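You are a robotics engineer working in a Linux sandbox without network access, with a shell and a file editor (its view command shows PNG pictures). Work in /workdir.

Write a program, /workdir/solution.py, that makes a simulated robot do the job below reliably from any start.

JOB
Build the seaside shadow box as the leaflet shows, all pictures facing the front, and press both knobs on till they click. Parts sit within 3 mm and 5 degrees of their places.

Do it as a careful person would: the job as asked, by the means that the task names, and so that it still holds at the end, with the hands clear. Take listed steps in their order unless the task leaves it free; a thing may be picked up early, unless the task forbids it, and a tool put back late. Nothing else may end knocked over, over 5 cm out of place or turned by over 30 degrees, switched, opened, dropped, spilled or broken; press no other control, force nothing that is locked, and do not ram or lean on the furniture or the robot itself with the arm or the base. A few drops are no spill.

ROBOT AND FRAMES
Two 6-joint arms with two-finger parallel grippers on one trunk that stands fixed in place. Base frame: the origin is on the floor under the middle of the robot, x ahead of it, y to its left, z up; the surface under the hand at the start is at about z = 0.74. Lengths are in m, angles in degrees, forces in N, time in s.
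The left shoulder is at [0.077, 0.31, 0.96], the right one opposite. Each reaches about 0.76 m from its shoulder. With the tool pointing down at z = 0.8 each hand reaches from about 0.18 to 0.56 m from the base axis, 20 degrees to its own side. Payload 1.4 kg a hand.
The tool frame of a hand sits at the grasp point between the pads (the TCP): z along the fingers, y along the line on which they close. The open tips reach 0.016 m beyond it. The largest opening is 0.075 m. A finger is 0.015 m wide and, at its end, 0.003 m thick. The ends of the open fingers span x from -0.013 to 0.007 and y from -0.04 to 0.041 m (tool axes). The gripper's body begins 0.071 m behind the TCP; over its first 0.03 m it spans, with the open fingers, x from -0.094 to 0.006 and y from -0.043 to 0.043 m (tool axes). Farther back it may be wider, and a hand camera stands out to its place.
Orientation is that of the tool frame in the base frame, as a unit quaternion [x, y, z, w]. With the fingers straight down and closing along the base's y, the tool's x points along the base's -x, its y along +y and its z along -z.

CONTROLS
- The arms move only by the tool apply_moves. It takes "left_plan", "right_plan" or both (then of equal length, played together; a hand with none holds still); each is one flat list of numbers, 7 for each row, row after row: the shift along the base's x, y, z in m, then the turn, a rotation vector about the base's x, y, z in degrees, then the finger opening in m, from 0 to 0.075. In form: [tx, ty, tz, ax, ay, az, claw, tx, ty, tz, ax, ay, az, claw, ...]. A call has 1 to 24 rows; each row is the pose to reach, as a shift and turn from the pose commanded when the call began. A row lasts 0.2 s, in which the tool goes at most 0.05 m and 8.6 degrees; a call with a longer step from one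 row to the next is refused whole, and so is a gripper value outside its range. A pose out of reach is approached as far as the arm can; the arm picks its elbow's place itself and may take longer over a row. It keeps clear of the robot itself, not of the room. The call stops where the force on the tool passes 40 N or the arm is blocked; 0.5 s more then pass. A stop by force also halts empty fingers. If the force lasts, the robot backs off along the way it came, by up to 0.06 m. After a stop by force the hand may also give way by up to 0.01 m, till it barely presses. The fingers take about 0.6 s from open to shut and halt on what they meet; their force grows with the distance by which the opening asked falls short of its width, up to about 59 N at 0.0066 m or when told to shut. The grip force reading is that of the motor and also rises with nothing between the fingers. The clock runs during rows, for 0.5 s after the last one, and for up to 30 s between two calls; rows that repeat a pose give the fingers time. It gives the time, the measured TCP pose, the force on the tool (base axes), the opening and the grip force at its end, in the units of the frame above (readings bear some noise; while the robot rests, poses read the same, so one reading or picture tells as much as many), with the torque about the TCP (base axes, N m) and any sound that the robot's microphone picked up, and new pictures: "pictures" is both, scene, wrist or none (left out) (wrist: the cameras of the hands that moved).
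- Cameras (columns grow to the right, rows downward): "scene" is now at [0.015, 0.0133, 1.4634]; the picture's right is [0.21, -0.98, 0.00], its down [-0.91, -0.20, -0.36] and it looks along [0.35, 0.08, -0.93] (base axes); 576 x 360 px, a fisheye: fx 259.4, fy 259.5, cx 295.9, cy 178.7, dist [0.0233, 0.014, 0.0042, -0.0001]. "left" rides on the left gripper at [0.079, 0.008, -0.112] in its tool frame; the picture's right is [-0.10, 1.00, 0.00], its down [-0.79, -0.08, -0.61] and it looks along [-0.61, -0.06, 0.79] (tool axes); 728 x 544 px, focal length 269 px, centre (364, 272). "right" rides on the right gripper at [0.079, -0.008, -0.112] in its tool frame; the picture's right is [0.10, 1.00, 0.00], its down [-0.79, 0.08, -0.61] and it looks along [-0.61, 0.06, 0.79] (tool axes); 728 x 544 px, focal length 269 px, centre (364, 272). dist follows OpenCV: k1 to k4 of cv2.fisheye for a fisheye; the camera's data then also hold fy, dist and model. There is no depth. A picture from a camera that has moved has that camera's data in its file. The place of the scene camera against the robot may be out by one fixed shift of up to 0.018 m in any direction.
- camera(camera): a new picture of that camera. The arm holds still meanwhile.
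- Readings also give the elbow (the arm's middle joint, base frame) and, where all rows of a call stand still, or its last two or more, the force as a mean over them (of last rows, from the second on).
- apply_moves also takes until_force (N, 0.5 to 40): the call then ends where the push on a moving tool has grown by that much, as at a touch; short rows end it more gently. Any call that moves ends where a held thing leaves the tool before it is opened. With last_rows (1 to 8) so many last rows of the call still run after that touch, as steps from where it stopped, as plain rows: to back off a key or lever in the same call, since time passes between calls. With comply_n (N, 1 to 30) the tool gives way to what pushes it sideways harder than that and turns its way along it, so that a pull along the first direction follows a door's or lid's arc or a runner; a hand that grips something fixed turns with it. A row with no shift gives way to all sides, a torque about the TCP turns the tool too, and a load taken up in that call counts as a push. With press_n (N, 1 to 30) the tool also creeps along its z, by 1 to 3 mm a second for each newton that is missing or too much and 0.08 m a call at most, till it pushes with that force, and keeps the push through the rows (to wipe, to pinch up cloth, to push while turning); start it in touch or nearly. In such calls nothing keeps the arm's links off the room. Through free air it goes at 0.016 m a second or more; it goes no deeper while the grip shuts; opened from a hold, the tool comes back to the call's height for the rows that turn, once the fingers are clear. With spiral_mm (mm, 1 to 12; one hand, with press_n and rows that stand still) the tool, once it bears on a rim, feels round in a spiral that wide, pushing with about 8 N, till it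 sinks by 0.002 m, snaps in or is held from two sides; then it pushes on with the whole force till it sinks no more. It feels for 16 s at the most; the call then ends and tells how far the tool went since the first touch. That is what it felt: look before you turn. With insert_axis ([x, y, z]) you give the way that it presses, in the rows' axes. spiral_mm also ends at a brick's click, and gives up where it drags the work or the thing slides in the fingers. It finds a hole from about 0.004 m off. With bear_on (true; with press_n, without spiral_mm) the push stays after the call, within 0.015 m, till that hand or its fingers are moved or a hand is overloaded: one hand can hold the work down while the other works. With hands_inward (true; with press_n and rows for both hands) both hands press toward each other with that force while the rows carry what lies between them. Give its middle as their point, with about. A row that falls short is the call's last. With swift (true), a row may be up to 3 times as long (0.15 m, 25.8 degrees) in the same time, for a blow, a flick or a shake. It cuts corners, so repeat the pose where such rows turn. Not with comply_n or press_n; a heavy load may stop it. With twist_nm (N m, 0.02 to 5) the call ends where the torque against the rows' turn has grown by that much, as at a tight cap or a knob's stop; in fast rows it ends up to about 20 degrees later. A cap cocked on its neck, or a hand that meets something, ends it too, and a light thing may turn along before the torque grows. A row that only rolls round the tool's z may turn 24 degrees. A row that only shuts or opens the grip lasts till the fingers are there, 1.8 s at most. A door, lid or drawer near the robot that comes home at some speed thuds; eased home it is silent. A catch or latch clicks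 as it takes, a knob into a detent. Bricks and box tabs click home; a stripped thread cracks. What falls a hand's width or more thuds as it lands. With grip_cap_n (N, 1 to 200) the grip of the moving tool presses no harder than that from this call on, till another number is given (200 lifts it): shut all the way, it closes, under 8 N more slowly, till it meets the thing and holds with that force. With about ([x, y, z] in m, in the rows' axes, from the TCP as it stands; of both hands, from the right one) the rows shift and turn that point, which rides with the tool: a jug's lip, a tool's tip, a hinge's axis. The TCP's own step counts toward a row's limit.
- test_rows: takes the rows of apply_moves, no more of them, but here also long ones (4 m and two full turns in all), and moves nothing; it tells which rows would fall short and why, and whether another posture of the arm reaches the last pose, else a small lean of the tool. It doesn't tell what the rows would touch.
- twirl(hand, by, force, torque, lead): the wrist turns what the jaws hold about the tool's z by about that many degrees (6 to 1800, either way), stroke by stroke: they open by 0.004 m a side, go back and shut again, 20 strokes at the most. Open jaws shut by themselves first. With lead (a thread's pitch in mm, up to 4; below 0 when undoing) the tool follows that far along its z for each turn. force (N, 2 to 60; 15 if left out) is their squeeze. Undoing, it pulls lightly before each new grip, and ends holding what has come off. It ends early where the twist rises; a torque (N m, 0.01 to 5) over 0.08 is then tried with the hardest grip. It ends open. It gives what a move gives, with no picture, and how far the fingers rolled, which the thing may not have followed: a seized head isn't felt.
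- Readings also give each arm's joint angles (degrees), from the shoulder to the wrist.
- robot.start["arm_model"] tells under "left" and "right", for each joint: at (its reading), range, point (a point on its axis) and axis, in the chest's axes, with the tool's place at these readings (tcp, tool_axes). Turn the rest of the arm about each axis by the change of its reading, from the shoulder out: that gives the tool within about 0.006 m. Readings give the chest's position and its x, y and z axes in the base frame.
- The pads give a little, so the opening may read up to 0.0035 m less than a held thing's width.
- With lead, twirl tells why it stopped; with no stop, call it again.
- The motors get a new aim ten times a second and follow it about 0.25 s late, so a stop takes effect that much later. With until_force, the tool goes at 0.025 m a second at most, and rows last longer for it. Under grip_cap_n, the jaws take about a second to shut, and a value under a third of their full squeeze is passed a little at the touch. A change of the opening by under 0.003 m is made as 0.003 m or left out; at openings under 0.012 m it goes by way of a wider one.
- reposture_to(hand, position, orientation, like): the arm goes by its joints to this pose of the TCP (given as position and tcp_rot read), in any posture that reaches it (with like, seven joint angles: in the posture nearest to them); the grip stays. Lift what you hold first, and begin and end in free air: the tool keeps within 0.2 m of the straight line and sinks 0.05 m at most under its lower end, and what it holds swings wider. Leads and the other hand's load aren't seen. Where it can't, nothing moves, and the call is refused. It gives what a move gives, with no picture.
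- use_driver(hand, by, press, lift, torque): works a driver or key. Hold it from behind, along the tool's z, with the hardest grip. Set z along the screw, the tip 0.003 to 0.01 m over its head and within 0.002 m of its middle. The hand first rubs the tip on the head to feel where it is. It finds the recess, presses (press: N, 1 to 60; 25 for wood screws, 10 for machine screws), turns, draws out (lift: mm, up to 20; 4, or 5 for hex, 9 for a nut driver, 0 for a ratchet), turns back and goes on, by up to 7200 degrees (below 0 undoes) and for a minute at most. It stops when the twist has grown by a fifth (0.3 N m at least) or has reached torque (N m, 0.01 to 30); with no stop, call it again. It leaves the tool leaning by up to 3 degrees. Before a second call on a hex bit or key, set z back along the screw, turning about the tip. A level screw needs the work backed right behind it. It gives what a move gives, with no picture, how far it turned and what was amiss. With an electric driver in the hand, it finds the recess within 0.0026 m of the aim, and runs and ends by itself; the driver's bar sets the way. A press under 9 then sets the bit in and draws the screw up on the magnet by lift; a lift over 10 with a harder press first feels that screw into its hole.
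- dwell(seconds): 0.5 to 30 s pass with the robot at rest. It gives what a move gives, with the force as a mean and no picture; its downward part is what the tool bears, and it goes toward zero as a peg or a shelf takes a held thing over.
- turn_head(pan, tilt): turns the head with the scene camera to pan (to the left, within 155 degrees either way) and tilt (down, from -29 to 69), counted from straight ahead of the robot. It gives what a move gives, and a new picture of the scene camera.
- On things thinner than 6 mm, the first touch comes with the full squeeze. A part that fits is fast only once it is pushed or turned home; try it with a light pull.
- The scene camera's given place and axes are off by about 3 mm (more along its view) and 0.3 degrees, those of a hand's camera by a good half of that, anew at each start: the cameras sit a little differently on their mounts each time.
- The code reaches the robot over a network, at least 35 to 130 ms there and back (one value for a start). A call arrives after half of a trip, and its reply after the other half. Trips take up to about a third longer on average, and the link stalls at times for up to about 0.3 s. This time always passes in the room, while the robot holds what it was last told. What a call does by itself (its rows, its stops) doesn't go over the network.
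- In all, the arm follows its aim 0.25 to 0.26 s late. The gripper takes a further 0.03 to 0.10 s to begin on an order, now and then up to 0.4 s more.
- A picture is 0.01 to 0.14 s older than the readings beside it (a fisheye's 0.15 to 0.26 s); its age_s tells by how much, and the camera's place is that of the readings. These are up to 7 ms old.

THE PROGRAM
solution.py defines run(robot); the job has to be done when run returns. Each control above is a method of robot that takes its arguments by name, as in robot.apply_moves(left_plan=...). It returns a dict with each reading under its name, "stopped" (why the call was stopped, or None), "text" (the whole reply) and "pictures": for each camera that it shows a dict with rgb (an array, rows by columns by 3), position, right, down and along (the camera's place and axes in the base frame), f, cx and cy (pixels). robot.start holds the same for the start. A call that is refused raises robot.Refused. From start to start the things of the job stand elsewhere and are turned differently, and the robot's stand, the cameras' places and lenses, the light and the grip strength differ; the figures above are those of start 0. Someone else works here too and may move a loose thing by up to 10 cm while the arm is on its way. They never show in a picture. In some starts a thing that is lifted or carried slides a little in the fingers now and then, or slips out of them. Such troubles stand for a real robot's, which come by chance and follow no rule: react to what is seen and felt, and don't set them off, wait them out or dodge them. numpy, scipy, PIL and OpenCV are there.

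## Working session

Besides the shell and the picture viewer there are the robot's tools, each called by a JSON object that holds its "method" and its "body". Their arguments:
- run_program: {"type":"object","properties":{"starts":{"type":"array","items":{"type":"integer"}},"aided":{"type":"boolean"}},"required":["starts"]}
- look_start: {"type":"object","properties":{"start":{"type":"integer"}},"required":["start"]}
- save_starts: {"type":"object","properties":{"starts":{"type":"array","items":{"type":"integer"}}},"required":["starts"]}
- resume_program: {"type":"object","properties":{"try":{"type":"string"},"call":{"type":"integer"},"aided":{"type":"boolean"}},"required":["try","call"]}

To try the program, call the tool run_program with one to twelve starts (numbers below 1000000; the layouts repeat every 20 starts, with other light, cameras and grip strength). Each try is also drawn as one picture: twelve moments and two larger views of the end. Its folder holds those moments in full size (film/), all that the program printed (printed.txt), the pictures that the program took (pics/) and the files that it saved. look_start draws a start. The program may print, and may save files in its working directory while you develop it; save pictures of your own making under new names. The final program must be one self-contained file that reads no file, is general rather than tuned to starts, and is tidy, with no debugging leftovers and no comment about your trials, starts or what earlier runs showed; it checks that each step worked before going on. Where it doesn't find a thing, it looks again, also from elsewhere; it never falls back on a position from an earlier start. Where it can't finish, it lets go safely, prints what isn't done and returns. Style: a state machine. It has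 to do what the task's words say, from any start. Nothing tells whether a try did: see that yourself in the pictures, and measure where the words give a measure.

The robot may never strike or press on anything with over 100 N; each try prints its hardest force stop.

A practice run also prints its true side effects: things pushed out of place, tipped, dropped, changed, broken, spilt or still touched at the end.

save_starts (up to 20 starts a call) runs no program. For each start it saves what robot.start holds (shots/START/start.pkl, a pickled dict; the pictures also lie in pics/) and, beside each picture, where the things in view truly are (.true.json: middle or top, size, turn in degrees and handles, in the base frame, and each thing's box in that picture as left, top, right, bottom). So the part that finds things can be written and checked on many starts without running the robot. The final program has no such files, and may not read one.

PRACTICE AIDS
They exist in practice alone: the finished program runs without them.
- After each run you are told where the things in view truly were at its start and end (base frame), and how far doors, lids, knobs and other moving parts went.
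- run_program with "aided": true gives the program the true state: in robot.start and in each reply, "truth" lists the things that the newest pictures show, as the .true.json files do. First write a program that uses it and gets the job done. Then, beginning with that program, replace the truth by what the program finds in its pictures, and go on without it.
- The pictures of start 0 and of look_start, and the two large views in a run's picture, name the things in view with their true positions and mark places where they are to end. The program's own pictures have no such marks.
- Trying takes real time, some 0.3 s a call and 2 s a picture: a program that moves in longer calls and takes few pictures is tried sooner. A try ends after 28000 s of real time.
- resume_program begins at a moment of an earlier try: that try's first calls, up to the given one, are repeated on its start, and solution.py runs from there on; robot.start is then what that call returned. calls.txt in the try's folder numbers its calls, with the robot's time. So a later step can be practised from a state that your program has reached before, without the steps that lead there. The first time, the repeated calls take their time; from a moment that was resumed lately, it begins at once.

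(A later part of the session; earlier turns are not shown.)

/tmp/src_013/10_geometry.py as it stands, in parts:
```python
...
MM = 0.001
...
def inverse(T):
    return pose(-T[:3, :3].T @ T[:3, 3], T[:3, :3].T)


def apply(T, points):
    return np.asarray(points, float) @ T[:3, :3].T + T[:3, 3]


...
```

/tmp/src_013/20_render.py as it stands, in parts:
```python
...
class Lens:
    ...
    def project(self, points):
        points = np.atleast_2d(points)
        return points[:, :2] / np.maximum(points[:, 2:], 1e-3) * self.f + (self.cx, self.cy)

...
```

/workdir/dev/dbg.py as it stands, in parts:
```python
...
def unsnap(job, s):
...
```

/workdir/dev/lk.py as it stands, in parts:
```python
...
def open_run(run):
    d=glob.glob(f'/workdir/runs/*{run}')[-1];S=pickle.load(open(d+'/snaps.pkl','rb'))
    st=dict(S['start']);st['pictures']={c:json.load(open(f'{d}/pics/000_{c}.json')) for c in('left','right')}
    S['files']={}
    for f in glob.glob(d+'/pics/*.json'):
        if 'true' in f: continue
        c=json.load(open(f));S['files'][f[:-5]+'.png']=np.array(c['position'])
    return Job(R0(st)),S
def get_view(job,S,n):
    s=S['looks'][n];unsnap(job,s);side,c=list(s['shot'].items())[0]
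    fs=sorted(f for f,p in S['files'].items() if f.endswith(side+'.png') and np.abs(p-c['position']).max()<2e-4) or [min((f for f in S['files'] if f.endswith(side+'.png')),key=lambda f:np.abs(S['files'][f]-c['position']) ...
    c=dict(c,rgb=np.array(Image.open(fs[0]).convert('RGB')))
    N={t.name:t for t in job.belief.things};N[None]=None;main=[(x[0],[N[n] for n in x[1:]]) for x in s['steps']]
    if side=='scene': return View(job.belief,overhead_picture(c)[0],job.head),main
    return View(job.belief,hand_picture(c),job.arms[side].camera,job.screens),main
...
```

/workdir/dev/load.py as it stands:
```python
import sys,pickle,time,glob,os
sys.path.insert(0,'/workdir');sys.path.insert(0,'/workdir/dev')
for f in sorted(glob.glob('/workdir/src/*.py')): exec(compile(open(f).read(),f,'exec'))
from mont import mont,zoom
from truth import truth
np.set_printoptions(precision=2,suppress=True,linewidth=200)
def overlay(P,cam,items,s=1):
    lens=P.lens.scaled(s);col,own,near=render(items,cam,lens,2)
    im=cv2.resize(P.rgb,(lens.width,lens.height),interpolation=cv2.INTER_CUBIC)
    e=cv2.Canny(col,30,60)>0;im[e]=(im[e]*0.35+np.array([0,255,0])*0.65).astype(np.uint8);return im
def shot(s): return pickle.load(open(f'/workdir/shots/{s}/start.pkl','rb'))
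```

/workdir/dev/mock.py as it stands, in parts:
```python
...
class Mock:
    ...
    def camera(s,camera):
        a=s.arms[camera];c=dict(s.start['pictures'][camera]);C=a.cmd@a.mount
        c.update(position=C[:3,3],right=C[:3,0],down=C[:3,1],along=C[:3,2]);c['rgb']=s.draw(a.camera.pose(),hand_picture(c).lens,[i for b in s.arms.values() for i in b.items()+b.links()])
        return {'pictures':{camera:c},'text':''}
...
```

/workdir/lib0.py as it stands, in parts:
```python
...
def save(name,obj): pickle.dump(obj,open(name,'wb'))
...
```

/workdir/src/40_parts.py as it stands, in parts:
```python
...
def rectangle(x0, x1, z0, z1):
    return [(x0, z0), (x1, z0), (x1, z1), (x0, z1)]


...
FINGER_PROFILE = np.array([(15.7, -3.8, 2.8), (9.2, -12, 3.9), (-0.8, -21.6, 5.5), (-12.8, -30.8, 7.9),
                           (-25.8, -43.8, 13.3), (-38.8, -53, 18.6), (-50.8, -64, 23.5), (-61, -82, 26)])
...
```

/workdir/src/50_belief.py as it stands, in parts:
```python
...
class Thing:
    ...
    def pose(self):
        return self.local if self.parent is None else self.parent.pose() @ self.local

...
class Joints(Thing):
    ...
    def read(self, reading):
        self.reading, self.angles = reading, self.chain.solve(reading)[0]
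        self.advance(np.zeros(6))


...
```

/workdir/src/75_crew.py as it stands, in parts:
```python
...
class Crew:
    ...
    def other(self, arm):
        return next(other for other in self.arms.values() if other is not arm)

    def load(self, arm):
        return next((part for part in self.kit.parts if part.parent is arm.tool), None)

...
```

```bash
cd /workdir && awk '$1<=100' runs/018_start4/log.txt | cut -c1-210
```

```text
   0    0 STATE survey surf 
   1    2   reach left (0.186 0.480 0.990) (-1.2 0.5 -0.2)(-0.0 0.2 0.1) q (-55 -2 104 78 90 0) off (0.0 0.0 0.0 0.0 0.0 0.0) w74.9
   3    6   reach right (0.186 -0.480 0.990) (0.5 0.7 -1.5)(0.0 0.2 0.0) q (-55 -2 104 78 90 -0) off (0.0 0.0 0.0 0.0 0.0 0.0) w74.9
   4    9   seek cutout board True (0.457 0.353 0.740) -91 
   4    9   seek panel board True (0.409 -0.233 0.740) -92 
   4   11   seek box True (0.468 0.086 0.740) -83 err(6 -1 -1) y0.0 t0/0
   4   11   seek leaflet True (0.617 0.146 0.740) -89 
   4   12   seek top frame True (0.302 -0.137 0.755) 74 err(2 0 5) y-0.6 t9/9
   4   12   seek front knob True (0.386 -0.337 0.747) 0 err(3 -2 -1) y-89.0 t0/0
   4   12   seek back knob True (0.320 -0.335 0.747) 0 err(2 -2 -0) y-89.0 t0/0
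   4   12 STATE calibrate surf 
   5   15   reach right (0.367 -0.242 0.957) (0.5 -0.3 1.6)(-0.4 -0.4 0.4) q (10 13 95 66 89 1) off (0.0 0.0 0.0 0.0 0.0 0.0) w74.9
   6   18   look#1R panel board  500:0.95:0.94 d12.2 (-5.1 6.1 1.8)(2.6 -0.0 2.6) err(3 -1 -0) y-0.7 t0/0 
   6   18   fingers True (-1.3 0.5 1.0)(0.2 -0.0 0.1)
   8   22   reach right (0.418 0.035 0.949) (-0.7 -0.0 0.5)(-0.0 0.2 0.2) q (52 32 76 50 99 -78) off (-0.1 0.2 0.1 2.0 -0.3 2.5) w74.9
   9   23   look#2R box  500:0.92:0.86 d4.7 (-6.1 -1.9 5.5)(0.6 1.0 -0.2) err(5 -0 -1) y0.0 t0/0 
   9   23   fingers True (-1.4 0.6 1.1)(0.3 0.0 0.0)
  11   28   reach right (0.186 -0.480 0.990) (-1.8 0.3 -0.6)(0.4 0.2 -0.1) q (-56 -4 105 75 91 -4) off (-0.5 0.2 0.2 2.6 -0.4 2.0) w74.9
  12   29   reach left (0.413 0.339 0.957) (1.3 -0.6 1.7)(0.1 -0.3 -0.1) q (-8 22 83 69 91 13) off (0.0 0.0 0.0 0.0 0.0 0.0) w74.9
  13   31   look#3L cutout board  500:0.99:0.95 d12.9 (3.9 5.7 3.2)(3.2 -0.9 -1.7) err(4 2 -1) y-0.4 t0/0 
  13   31   fingers True (-1.4 0.4 1.6)(0.4 -0.1 -0.2)
  14   33   reach left (0.428 0.110 0.959) (0.9 1.2 0.1)(0.1 -0.2 -0.0) q (28 33 66 72 88 2) off (0.0 0.4 0.2 2.1 1.7 1.7) w74.9
  15   35   look#4L box  500:0.94:0.94 d3.5 (4.8 0.6 0.7)(-0.3 -0.5 0.0) err(3 -0 -1) y0.2 t0/0 
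  15   35   fingers True (-1.5 0.4 1.7)(0.4 -0.1 -0.2)
  15   35 STATE pick surf x-18 lean0 yaw180
  17   39   reach left (0.348 0.430 0.804) (0.5 0.7 -0.8)(0.2 -0.6 -0.0) q (-18 17 128 33 89 -110) off (0.3 -0.1 0.2 2.7 2.0 1.9) w22.1
  18   40   look#5L cutout board  500:0.96:0.92 d4.0 (-3.9 -2.8 -2.1)(-0.1 1.1 0.2) err(2 2 -1) y-0.3 t0/0 
  18   40   settle 0 (-2.1 -0.8 -1.2)(0.2 0.6 0.1) -> (-2.1 -0.8 -1.2)(0.2 0.6 0.1)
  19   41   glide (-0.3 -0.5 0.5)(0.2 0.3 0.2) w22.1 F(0.0 -0.8 0.9) T(-0.05 0.05 -0.02)
  20   42   look#6L cutout board  500:0.91:0.89 d1.3 (-0.7 -0.3 -0.0)(-0.0 0.1 0.0) err(2 2 -1) y-0.3 t0/0 
  21   43   settle 1 (-1.2 0.7 -1.3)(0.4 0.3 0.1) -> (-0.3 -0.7 0.3)(0.4 0.1 -0.3)
  22   44   jaws 3.3 (0.3 0.4 0.2)(-0.0 0.3 0.2) F(-0.6 -0.2 1.0) T(0.00 0.01 -0.02)
  23   47   glide (-0.3 0.3 0.8)(-0.1 0.0 0.1) w3.3 F(-1.1 0.4 -2.0) T(-0.01 -0.03 0.01)
  23   47 STATE carry surf 
  25   53   reach left (0.426 0.099 0.902) (-0.8 0.1 -0.7)(0.1 0.0 0.1) q (34 38 71 68 89 -50) off (0.2 -0.2 -0.0 3.1 1.4 1.6) w3.3
  26   54   look#7L box  500:0.86:0.90 d3.1 (3.1 -1.1 1.1)(-0.3 -0.6 -0.1) err(2 -0 -1) y0.2 t0/0 
  28   65   reach right (0.281 0.011 0.852) (1.1 -1.2 1.6)(0.0 -0.2 0.1) q (69 17 121 14 110 -38) off (-0.3 0.2 0.1 2.7 -0.5 1.9) w74.9
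  29   67   look#8R box  500:0.91:0.95 d4.0 (0.7 0.5 3.1)(-0.2 0.3 -0.6) err(2 -0 -1) y0.2 t0/0 
  29   67     spot surf 500:0.88 d8.0 (0.5 -0.5 -1.8)(-0.7 -0.1 -0.0) err(2 -0 -1) y0.2 t1/1 => (-0.5 -1.4 119.3)(-0.6 0.4 0.0)
  29   67 STATE insert surf in hand (-0.6 -0.0 1.4)(0.7 -0.4 0.0) eyes 2
  29   67   settle 0 (0.5 1.4 -1.7)(0.6 -0.4 -0.0) -> (0.5 1.4 -1.7)(0.6 -0.4 -0.0)
  30   71   glide (0.5 0.6 -1.3)(-0.2 0.1 -0.0) w3.3 F(-1.1 0.3 2.1) T(0.02 0.01 0.03)
  30   71   settle 0 (0.5 0.5 -2.3)(-0.2 0.1 -0.0) -> (0.5 0.5 -2.3)(-0.2 0.1 -0.0)
  31   72   look#9R box  500:0.85:0.90 d0.4 (0.0 0.0 0.0)(-0.0 -0.0 -0.0) err(2 -0 -1) y0.2 t0/0 
  31   72     spot surf 400:0.76 d1.4 (-1.0 -0.7 0.6)(-0.0 0.3 -0.2) err(2 -0 -2) y0.0 t0/1 => (-1.5 -1.2 16.5)(0.2 0.2 -0.2)
  32   73   look#10L box  500:0.78:0.81 d2.4 (0.3 -0.4 0.7)(0.0 0.1 -0.1) err(2 -0 -1) y0.2 t0/0 
  32   73     spot surf 178:0.94 d0.9 (0.3 0.0 -0.0)(-0.0 0.1 0.1) err(1 -1 -2) y0.2 t0/1 => (-1.5 -1.8 16.2)(0.1 0.4 0.0)
  38   80   settle 6 (1.5 1.8 -3.6)(-0.1 -0.4 -0.0) -> (-0.6 -1.2 -1.6)(-0.5 0.0 0.0)
  39   81    down (1.2 0.4 12.7)(-0.0 -0.3 0.0) F(-3.6 3.3 6.2) T(-0.54 -0.03 -0.07)
  40   86    push (2, 0.6) (2.3 -1.1 12.5)(-0.7 -0.7 -0.1) F(-0.3 1.4 4.0) T(-0.33 0.10 0.00)
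  41   91    push (2, 1.3) (2.9 -0.7 12.3)(-0.7 -1.0 -0.1) F(2.0 -0.1 5.7) T(-0.52 0.11 -0.04)
  42   97    push (3, 2.0) (3.3 -0.2 12.0)(-0.7 -1.0 -0.5) F(1.1 0.2 6.6) T(-0.61 0.04 -0.07)
  44  103    push (4, 2.4) (4.4 0.1 11.7)(-0.7 -1.3 -0.8) F(-0.0 0.9 7.1) T(-0.65 0.01 -0.06)
  45  105    relax (3.2 0.1 12.5)(-1.0 -1.2 -0.6) F(-2.1 2.3 0.2) T(-0.03 0.03 0.01)
  45  105   lowered (0, 0) h12.5
  46  105   look#11R box  500:0.91:0.91 d1.4 (0.2 0.0 0.0)(0.0 0.0 0.2) err(2 1 -1) y0.4 t0/0 
  46  106     spot surf 376:0.70 d1.3 (-0.5 -0.2 0.1)(0.1 0.1 0.0) err(2 -0 -2) y-0.4 t1/1 => (2.4 -0.2 12.6)(-0.9 -1.1 -0.8)
  47  107   look#12L box  500:0.81:0.83 d2.1 (0.4 -0.9 0.4)(-0.0 0.1 -0.0) err(2 0 -1) y0.4 t0/0 
  47  107     spot surf 182:0.82 d0.9 (0.3 -0.0 -0.0)(-0.1 0.0 0.1) err(1 -1 -2) y-0.2 t1/1 => (2.5 -0.9 12.3)(-1.2 -0.9 -0.6)
  48  108   glide (1.3 0.3 1.1)(0.3 -0.2 0.1) w3.3 F(-1.6 0.8 -0.7) T(-0.01 0.00 -0.02)
  48  108   settle 0 (-1.2 1.3 -0.3)(1.5 0.7 0.7) -> (-1.2 1.3 -0.3)(1.5 0.7 0.7)
  49  109   look#13R box  500:0.88:0.90 d0.4 (-0.1 0.0 0.0)(0.0 0.0 0.0) err(2 0 -1) y0.4 t0/0 
  49  109     spot surf 387:0.66 d0.4 (-0.1 -0.2 -0.0)(-0.1 0.0 0.0) err(2 -0 -1) y-0.2 t2/1 => (1.1 -1.5 13.9)(-1.6 -0.7 -0.7)
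  50  110   look#14L box  500:0.74:0.79 d1.0 (0.1 -0.2 0.3)(-0.0 -0.0 -0.0) err(2 0 -1) y0.4 t0/0 
  50  110     spot surf 181:0.94 d0.5 (0.1 -0.0 -0.0)(-0.0 -0.0 -0.0) err(1 -1 -2) y-0.2 t2/1 => (1.2 -2.3 13.8)(-1.7 -0.6 -0.6)
  56  116   settle 6 (-1.3 2.3 -1.2)(1.7 0.6 0.6) -> (0.5 -0.0 -0.7)(1.1 -0.0 0.0)
  57  117    down (-0.2 -0.5 12.3)(-1.4 0.1 -0.0) F(-3.2 2.1 5.0) T(-0.47 -0.07 -0.06)
  58  121    push (2, 0.6) (1.3 -0.0 12.0)(-0.6 -0.6 0.1) F(1.3 0.6 5.1) T(-0.49 0.10 -0.02)
  59  125    push (2, 1.3) (1.6 0.4 11.8)(-0.5 -0.7 -0.0) F(-0.4 1.6 4.7) T(-0.41 0.09 -0.03)
  60  130    push (3, 2.0) (3.0 -0.3 11.4)(-0.6 -1.1 -0.0) F(-0.0 1.0 5.9) T(-0.53 0.09 -0.02)
  62  135    push (4, 2.4) (3.6 -0.0 10.8)(-0.7 -1.1 -0.3) F(-1.0 1.6 6.8) T(-0.58 0.09 -0.02)
  63  137    relax (3.6 0.3 12.0)(-0.7 -1.3 -0.1) F(-1.5 1.3 1.6) T(-0.12 0.01 -0.03)
  63  137   lowered (0, 0) h12.0
  64  138   look#15R box  500:0.87:0.88 d1.4 (0.2 -0.4 0.0)(0.0 0.0 0.3) err(1 0 -1) y-0.3 t0/0 BAD:panel board 21:0.20
  64  138     spot surf 366:0.69 d1.3 (-0.9 -0.2 0.3)(0.4 0.0 0.0) err(2 0 -2) y0.4 t1/2 => (2.4 0.5 12.3)(-0.3 -1.3 -0.4)
  65  139   look#16L box  500:0.77:0.81 d2.2 (0.5 -0.6 0.3)(0.0 -0.0 -0.0) err(1 -0 -1) y-0.2 t0/0 
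  65  140     spot surf 167:0.92 d0.9 (0.3 -0.0 0.1)(-0.0 0.0 0.0) err(1 0 -2) y0.4 t1/2 => (2.0 -0.1 12.1)(-0.5 -1.1 -0.4)
  66  141   glide (0.5 -0.9 0.9)(0.1 -0.1 -0.0) w3.3 F(4.0 -2.4 -1.0) T(0.00 0.04 -0.01)
  66  141   settle 0 (-1.5 -0.8 -0.7)(0.5 1.0 0.3) -> (-1.5 -0.8 -0.7)(0.5 1.0 0.3)
  67  142   look#17R box  500:0.86:0.89 d0.4 (-0.0 0.0 0.0)(0.0 0.0 -0.0) err(1 -0 -1) y-0.2 t0/0 
  67  142     spot surf 387:0.61 d0.4 (-0.1 -0.2 -0.2)(-0.0 0.0 0.0) err(2 -0 -1) y0.5 t1/1 => (1.5 0.7 14.2)(-0.6 -1.0 -0.3)
  68  143   look#18L box  500:0.79:0.83 d1.0 (0.1 -0.0 0.2)(-0.0 -0.0 0.0) err(1 -0 -1) y-0.2 t0/0 
  68  143     spot surf 185:0.82 d0.5 (0.1 0.0 -0.0)(-0.1 0.0 0.0) err(1 -1 -1) y0.5 t1/1 => (1.6 -0.5 13.9)(-0.7 -0.9 -0.3)
  72  147   settle 4 (-1.6 1.7 -1.3)(0.7 0.9 0.3) -> (0.6 0.2 -1.3)(0.2 0.2 0.1)
  73  148    down (0.6 1.5 12.0)(-0.2 -0.3 0.0) F(-3.0 2.1 5.2) T(-0.37 0.03 -0.06)
  74  153    push (2, 0.6) (1.6 0.4 11.8)(-0.5 -0.5 0.0) F(0.1 0.6 4.8) T(-0.41 0.10 -0.05)
  75  158    push (2, 1.3) (2.5 0.2 11.7)(-0.6 -0.9 -0.2) F(0.0 0.9 5.0) T(-0.44 0.03 -0.10)
  76  163    push (3, 2.0) (2.9 0.2 11.3)(-0.6 -0.9 -0.3) F(1.1 0.1 4.9) T(-0.46 0.05 -0.03)
  78  171    push (4, 2.4) (4.0 0.8 10.7)(-0.5 -1.2 -0.6) F(0.1 0.7 7.0) T(-0.61 0.01 -0.08)
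  79  172    relax (4.1 1.1 11.7)(-0.6 -1.3 -0.5) F(0.1 -0.2 1.7) T(-0.16 0.08 -0.01)
  79  172   lowered (0, 1.2) h11.7
  80  174   look#19R box  500:0.91:0.89 d1.4 (0.2 -0.1 0.0)(0.0 0.0 0.3) err(2 1 -1) y0.0 t0/0 BAD:panel board 25:0.24
  80  174     spot surf 383:0.68 d1.3 (-0.6 -0.3 0.3)(0.1 -0.2 0.0) err(2 -0 -1) y0.3 t2/2 => (3.2 0.9 12.1)(-0.5 -1.5 -0.7)
  81  175   look#20L box  500:0.81:0.82 d2.1 (0.4 -0.6 0.1)(-0.0 0.0 -0.0) err(2 0 -1) y0.1 t0/0 
  81  175     spot surf 181:0.82 d0.8 (0.2 0.0 0.1)(0.0 0.0 -0.0) err(1 -1 -1) y0.4 t1/2 => (3.2 0.2 12.0)(-0.6 -1.4 -0.6)
  82  177   glide (0.5 -0.7 2.4)(0.1 -0.1 0.1) w3.3 F(1.4 -1.1 -0.5) T(-0.01 -0.03 -0.05)
  83  178   settle 1 (-2.6 -0.7 0.7)(0.7 1.3 0.7) -> (-1.1 -0.4 0.1)(0.0 0.3 0.1)
  84  179   look#21R box  500:0.88:0.89 d0.4 (-0.0 -0.0 0.0)(0.0 0.0 0.0) err(2 0 -1) y0.1 t0/0 
  84  179     spot surf 394:0.69 d0.5 (-0.0 -0.1 -0.0)(-0.0 -0.0 0.0) err(2 0 -2) y0.0 t0/1 => (1.0 0.3 13.5)(-0.0 -0.3 -0.0)
  85  180   look#22L box  500:0.81:0.83 d1.2 (-0.1 -0.3 0.1)(-0.0 0.0 0.0) err(2 0 -0) y0.1 t0/0 
  85  180     spot surf 183:0.81 d0.5 (0.0 -0.0 -0.1)(-0.1 0.0 0.0) err(1 0 -2) y0.1 t0/1 => (1.2 -0.6 13.3)(-0.3 -0.3 -0.0)
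  91  187   settle 6 (-1.2 -0.6 -0.7)(0.3 0.3 0.0) -> (-0.2 -0.5 -1.2)(0.9 -0.2 -0.0)
  92  188    down (-0.1 0.0 12.9)(-0.9 0.2 0.0) F(-5.1 2.8 5.3) T(-0.44 -0.05 -0.05)
  93  192    push (2, 0.6) (1.7 -0.6 12.2)(-0.3 -0.7 0.3) F(-1.7 2.6 3.5) T(-0.30 0.03 -0.01)
  94  196    push (2, 1.3) (2.4 -0.4 12.0)(-0.3 -0.9 0.1) F(0.4 1.0 5.5) T(-0.55 0.13 0.00)
  95  200    push (3, 2.0) (3.6 -1.1 11.7)(-0.5 -1.2 0.1) F(-1.7 2.4 4.8) T(-0.42 0.10 -0.01)
  97  206    push (4, 2.4) (4.2 -1.1 11.2)(-0.5 -1.4 -0.2) F(-0.1 1.2 6.3) T(-0.54 0.04 -0.04)
  98  207    relax (4.6 -0.6 12.0)(-0.5 -1.6 -0.0) F(1.2 -0.3 2.9) T(-0.32 0.02 -0.03)
  98  207   lowered (0, -1.2) h12.0
  99  208   look#23R box  500:0.88:0.88 d1.4 (0.2 -0.5 -0.0)(0.0 0.0 0.5) err(1 1 -0) y-0.4 t0/0 BAD:panel board 27:0.24
  99  208     spot surf 393:0.70 d1.3 (-0.7 -0.3 0.1)(0.1 0.3 -0.0) err(2 1 -2) y0.0 t1/2 => (3.4 -0.4 12.1)(-0.3 -1.3 -0.5)
 100  209   look#24L box  500:0.81:0.83 d2.2 (0.2 -0.8 0.2)(-0.1 -0.0 0.0) err(1 1 -0) y-0.4 t0/0 
 100  210     spot surf 183:0.82 d0.8 (0.2 -0.0 0.0)(-0.1 -0.0 -0.0) err(1 0 -2) y0.0 t1/2 => (3.2 -1.3 12.0)(-0.6 -1.1 -0.6)
```

```bash
cd /workdir && python3 dev/lk.py 018_start4 11,12 0,0,728,544
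```

```text
Traceback (most recent call last):
  File "/workdir/dev/lk.py", line 25, in <module>
    job,S=open_run(sys.argv[1]);rows=[]
          ~~~~~~~~^^^^^^^^^^^^^
  File "/workdir/dev/lk.py", line 16, in open_run
    return Job(R0(st)),S
           ~~~^^^^^^^^
  File "/workdir/src/80_job.py", line 10, in __init__
    super().__init__(robot)
    ~~~~~~~~~~~~~~~~^^^^^^^
  File "/workdir/src/75_crew.py", line 7, in __init__
    self.arms = {side: Arm(robot, self.belief, side) for side in ("left", "right")}
                       ~~~^^^^^^^^^^^^^^^^^^^^^^^^^^
  File "/workdir/src/60_arm.py", line 54, in __init__
    self.lens = hand_picture(robot.start["pictures"][side]).lens
                ~~~~~~~~~~~~^^^^^^^^^^^^^^^^^^^^^^^^^^^^^^^
  File "/workdir/src/30_track.py", line 42, in hand_picture
    height, width = shot["rgb"].shape[:2]
                    ~~~~^^^^^^^
KeyError: 'rgb'
```

View /workdir/v/a.png

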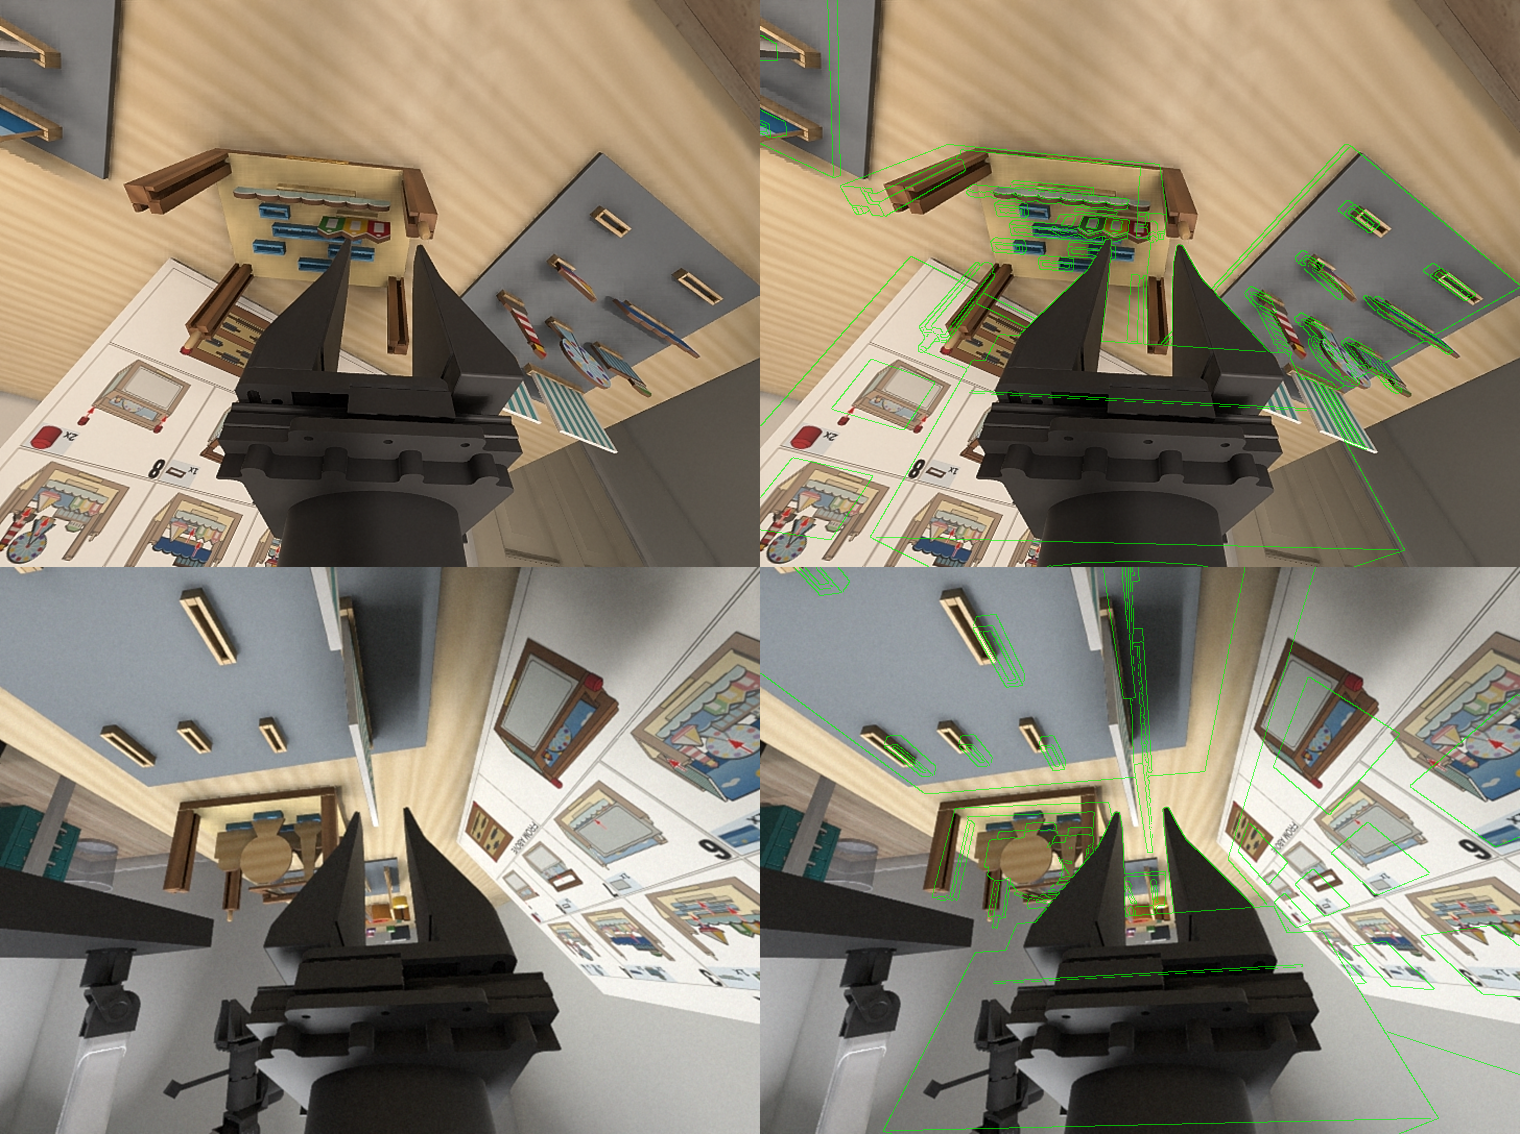

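```bash
cd /workdir && sed -i "s|st\['pictures'\]={c:json.load(open(f'{d}/pics/000_{c}.json')) for|st['pictures']={c:dict(json.load(open(f'{d}/pics/000_{c}.json')),rgb=np.zeros((544,728,3),np.uint8)) for|" dev/lk.py && python3 dev/lk.py 018_start4 11,12 130,60,600,420
```

```text
11 [np.True_, {'count': 376, 'share': 0.6954055428504944, 'seen': True, 'clear': True, 'missing': False}]
12 [np.True_, {'count': 182, 'share': 0.8242886662483215, 'seen': True, 'clear': True, 'missing': False}]
```

View /workdir/v/a.png

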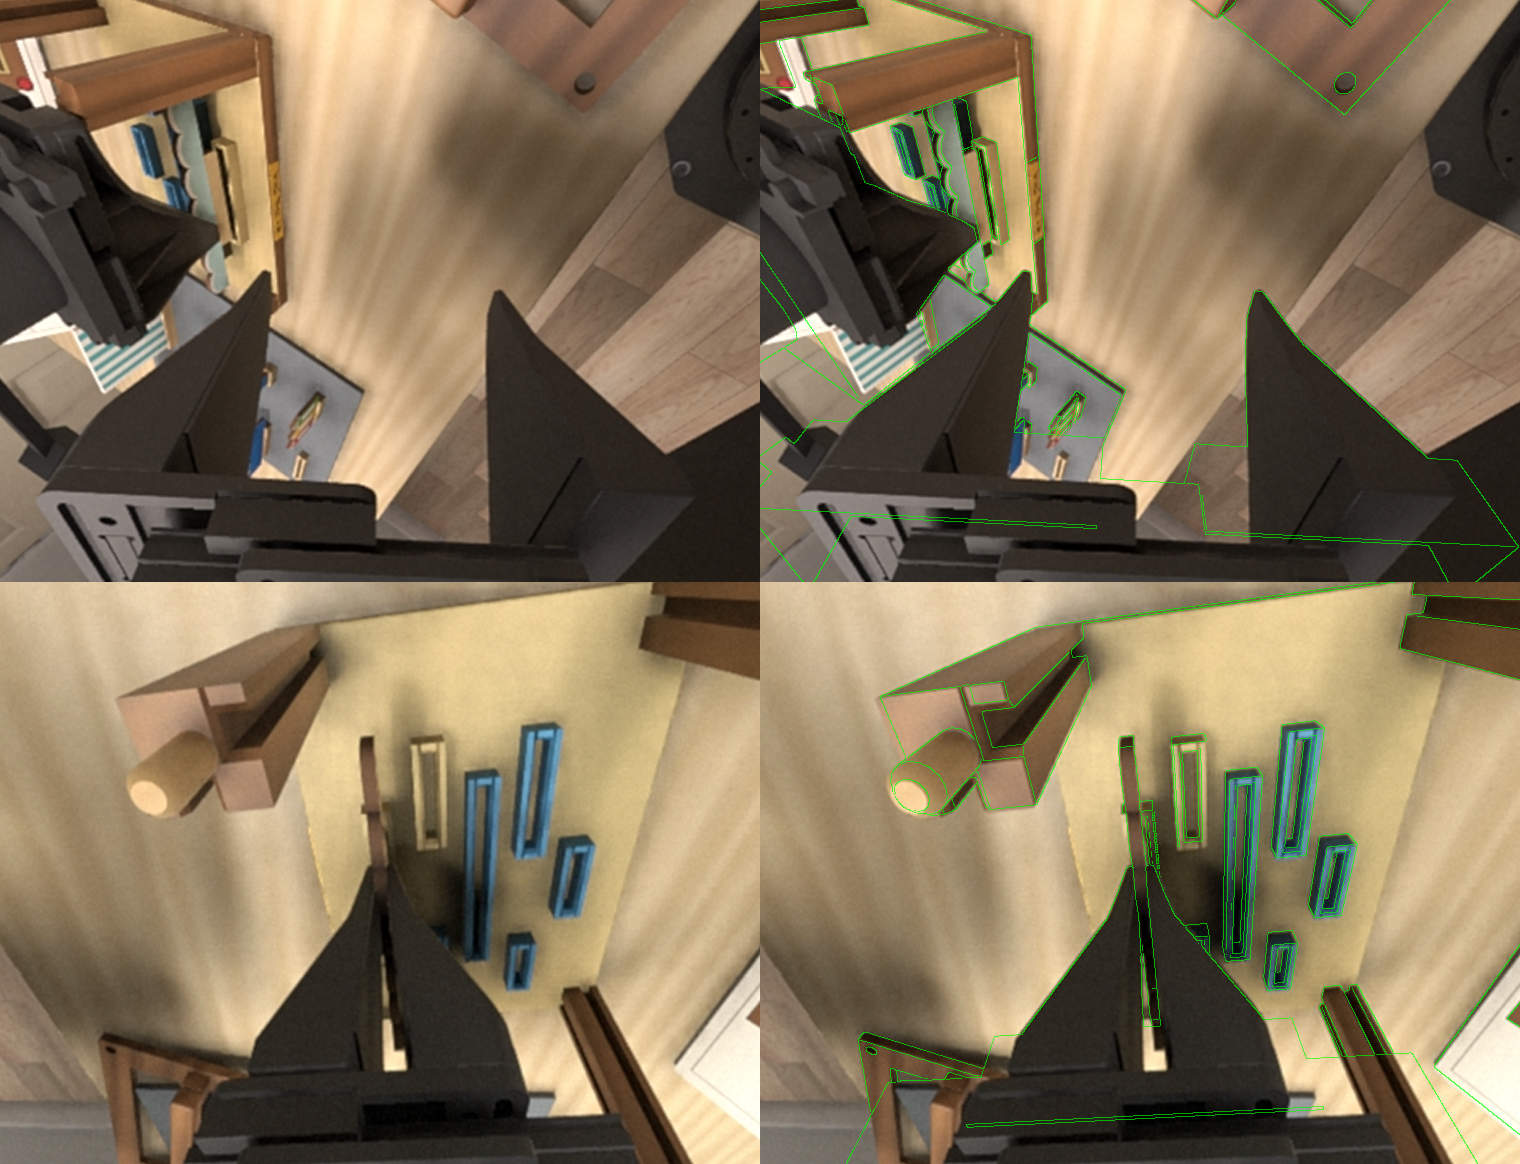

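```bash
cd /workdir && cat > dev/hv.py <<'E'
"""list watcher looks by how much of the holder's hand side is in view"""
exec(open('/workdir/dev/lk.py').read().split("if __name__")[0])
out=[]
for run in sys.argv[1].split(','):
    job,S=open_run(run)
    for n,s in enumerate(S['looks']):
        side=list(s['shot'])[0]
        if side=='scene':continue
        unsnap(job,s);a=job.arms[side];o=job.other(a)
        if not job.load(o):continue
        C=inverse(a.camera.pose())@o.pose();px=a.lens.project(apply(C,[(-.094,0,-.06),(0,0,-.06),(-.094,0,-.1),(0,0,0)]))
        v=inverse(C)[:3,3]-(-.045,0,-.05);d=np.linalg.norm(v)
        if (px>20).all() and (px<(700,330)).all(): out.append((abs(v[1])/d,d,run,n,px.mean(0)))
for o in sorted(out,key=lambda o:-o[0])[:25]:print(o)
E
python3 dev/hv.py 018_start1,018_start2,018_start4,018_start6
```

```text
(np.float64(0.9740862699896442), np.float64(0.25242643318977154), '018_start4', 156, array([165.47, 243.81]))
(np.float64(0.9677590656708989), np.float64(0.2103232672648326), '018_start1', 96, array([582.39, 239.67]))
(np.float64(0.9622127347480353), np.float64(0.314470043707311), '018_start4', 105, array([540.55, 252.79]))
(np.float64(0.9617269951019168), np.float64(0.26857666795748597), '018_start4', 123, array([586.36, 225.02]))
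(np.float64(0.9531069701256175), np.float64(0.2757793127976731), '018_start4', 73, array([541.36, 245.47]))
(np.float64(0.9517528246118057), np.float64(0.2982109471342861), '018_start4', 95, array([531.32, 250.77]))
(np.float64(0.9500772910605196), np.float64(0.27219840450830746), '018_start4', 125, array([568.71, 216.22]))
(np.float64(0.940104328619547), np.float64(0.22499896669875352), '018_start1', 24, array([578.01, 218.83]))
(np.float64(0.9398645088721737), np.float64(0.28146861348389385), '018_start4', 75, array([526.95, 238.84]))
(np.float64(0.925550976126503), np.float64(0.308682514172652), '018_start2', 85, array([589.15, 203.58]))
(np.float64(0.9205728091691167), np.float64(0.27178746680968136), '018_start6', 55, array([615.17, 168.57]))
(np.float64(0.9132235601705281), np.float64(0.2920197404808689), '018_start6', 75, array([643.66, 232.65]))
(np.float64(0.9114922676087566), np.float64(0.2623075369696514), '018_start4', 65, array([504.42, 243.17]))
(np.float64(0.9087061943791436), np.float64(0.2775342106243896), '018_start6', 57, array([594.26, 161.76]))
(np.float64(0.9078635943728687), np.float64(0.21169482863058714), '018_start1', 14, array([547.18, 241.62]))
(np.float64(0.9055184172034653), np.float64(0.294801646104624), '018_start6', 77, array([624.92, 223.86]))
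(np.float64(0.9054039646290828), np.float64(0.2940740859780649), '018_start6', 81, array([624.05, 225.14]))
(np.float64(0.9046901013640437), np.float64(0.2932888953187737), '018_start6', 85, array([621.82, 224.26]))
(np.float64(0.9032213774735948), np.float64(0.29487983632122805), '018_start6', 79, array([624.4 , 223.62]))
(np.float64(0.9020180785514438), np.float64(0.29386787403188963), '018_start6', 83, array([621.99, 224.68]))
(np.float64(0.8856955896155778), np.float64(0.26744119717194187), '018_start2', 53, array([559.75, 235.69]))
(np.float64(0.8791603911895765), np.float64(0.26406711613920786), '018_start6', 45, array([576.92, 196.56]))
(np.float64(0.8776628675228808), np.float64(0.2625349518057952), '018_start6', 43, array([580.51, 199.08]))
(np.float64(0.873175436747156), np.float64(0.272993656882372), '018_start2', 55, array([546.6 , 227.43]))
(np.float64(0.8648558930025854), np.float64(0.27085615399167345), '018_start6', 47, array([557.13, 187.46]))
```

```bash
cd /workdir && cat > dev/hv2.py <<'E'
"""rectified side views of the holder's hand: plane y = +-Y in the tool frame"""
exec(open('/workdir/dev/lk.py').read().split("if __name__")[0])
cols=[]
for a in sys.argv[1].split(','):
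    r,n=a.split(':');job,S=open_run(r);v,main=get_view(job,S,int(n));[getattr(job,f)(v,*x) for f,x in main]
    o=[a for a in job.arms.values() if a.camera is not v.camera][0];C=inverse(v.camera.pose())@o.pose();sg=np.sign(inverse(C)[1,3]);k=3
    X,Z=np.meshgrid(np.arange(-120,50,1/k),np.arange(-140,30,1/k));Y=sg*np.interp(-Z,[-16,0,26,61],[3,7,15,28])*float(sys.argv[2])
    px=v.picture.lens.project(apply(C,np.c_[X.ravel(),Y.ravel(),Z.ravel()]*MM)).astype(np.float32).reshape(*X.shape,2)
    im=cv2.remap((255*(v.picture.rgb/255.)**0.6).astype(np.uint8),px[...,0],px[...,1],cv2.INTER_CUBIC)
    P=lambda x,z:(int((x+120)*k),int((z+140)*k))
    for x in range(-100,41,20):
        for z in range(-120,21,20):cv2.circle(im,P(x,z),1,(255,0,0),-1)
    cv2.polylines(im,[np.array([P(f,z) for z,f,t in FINGER_PROFILE])],False,(0,255,0));cv2.rectangle(im,P(-94,-71),P(6,-101),(0,255,255));cols.append(im)
Image.fromarray(np.vstack([np.hstack(cols[:3]),np.hstack(cols[3:])])).save('/workdir/v/a.png')
E
python3 dev/hv2.py 018_start4:156,018_start1:96,018_start4:105,018_start4:123,018_start1:24,018_start4:73 1
```

```text
(no output)
```

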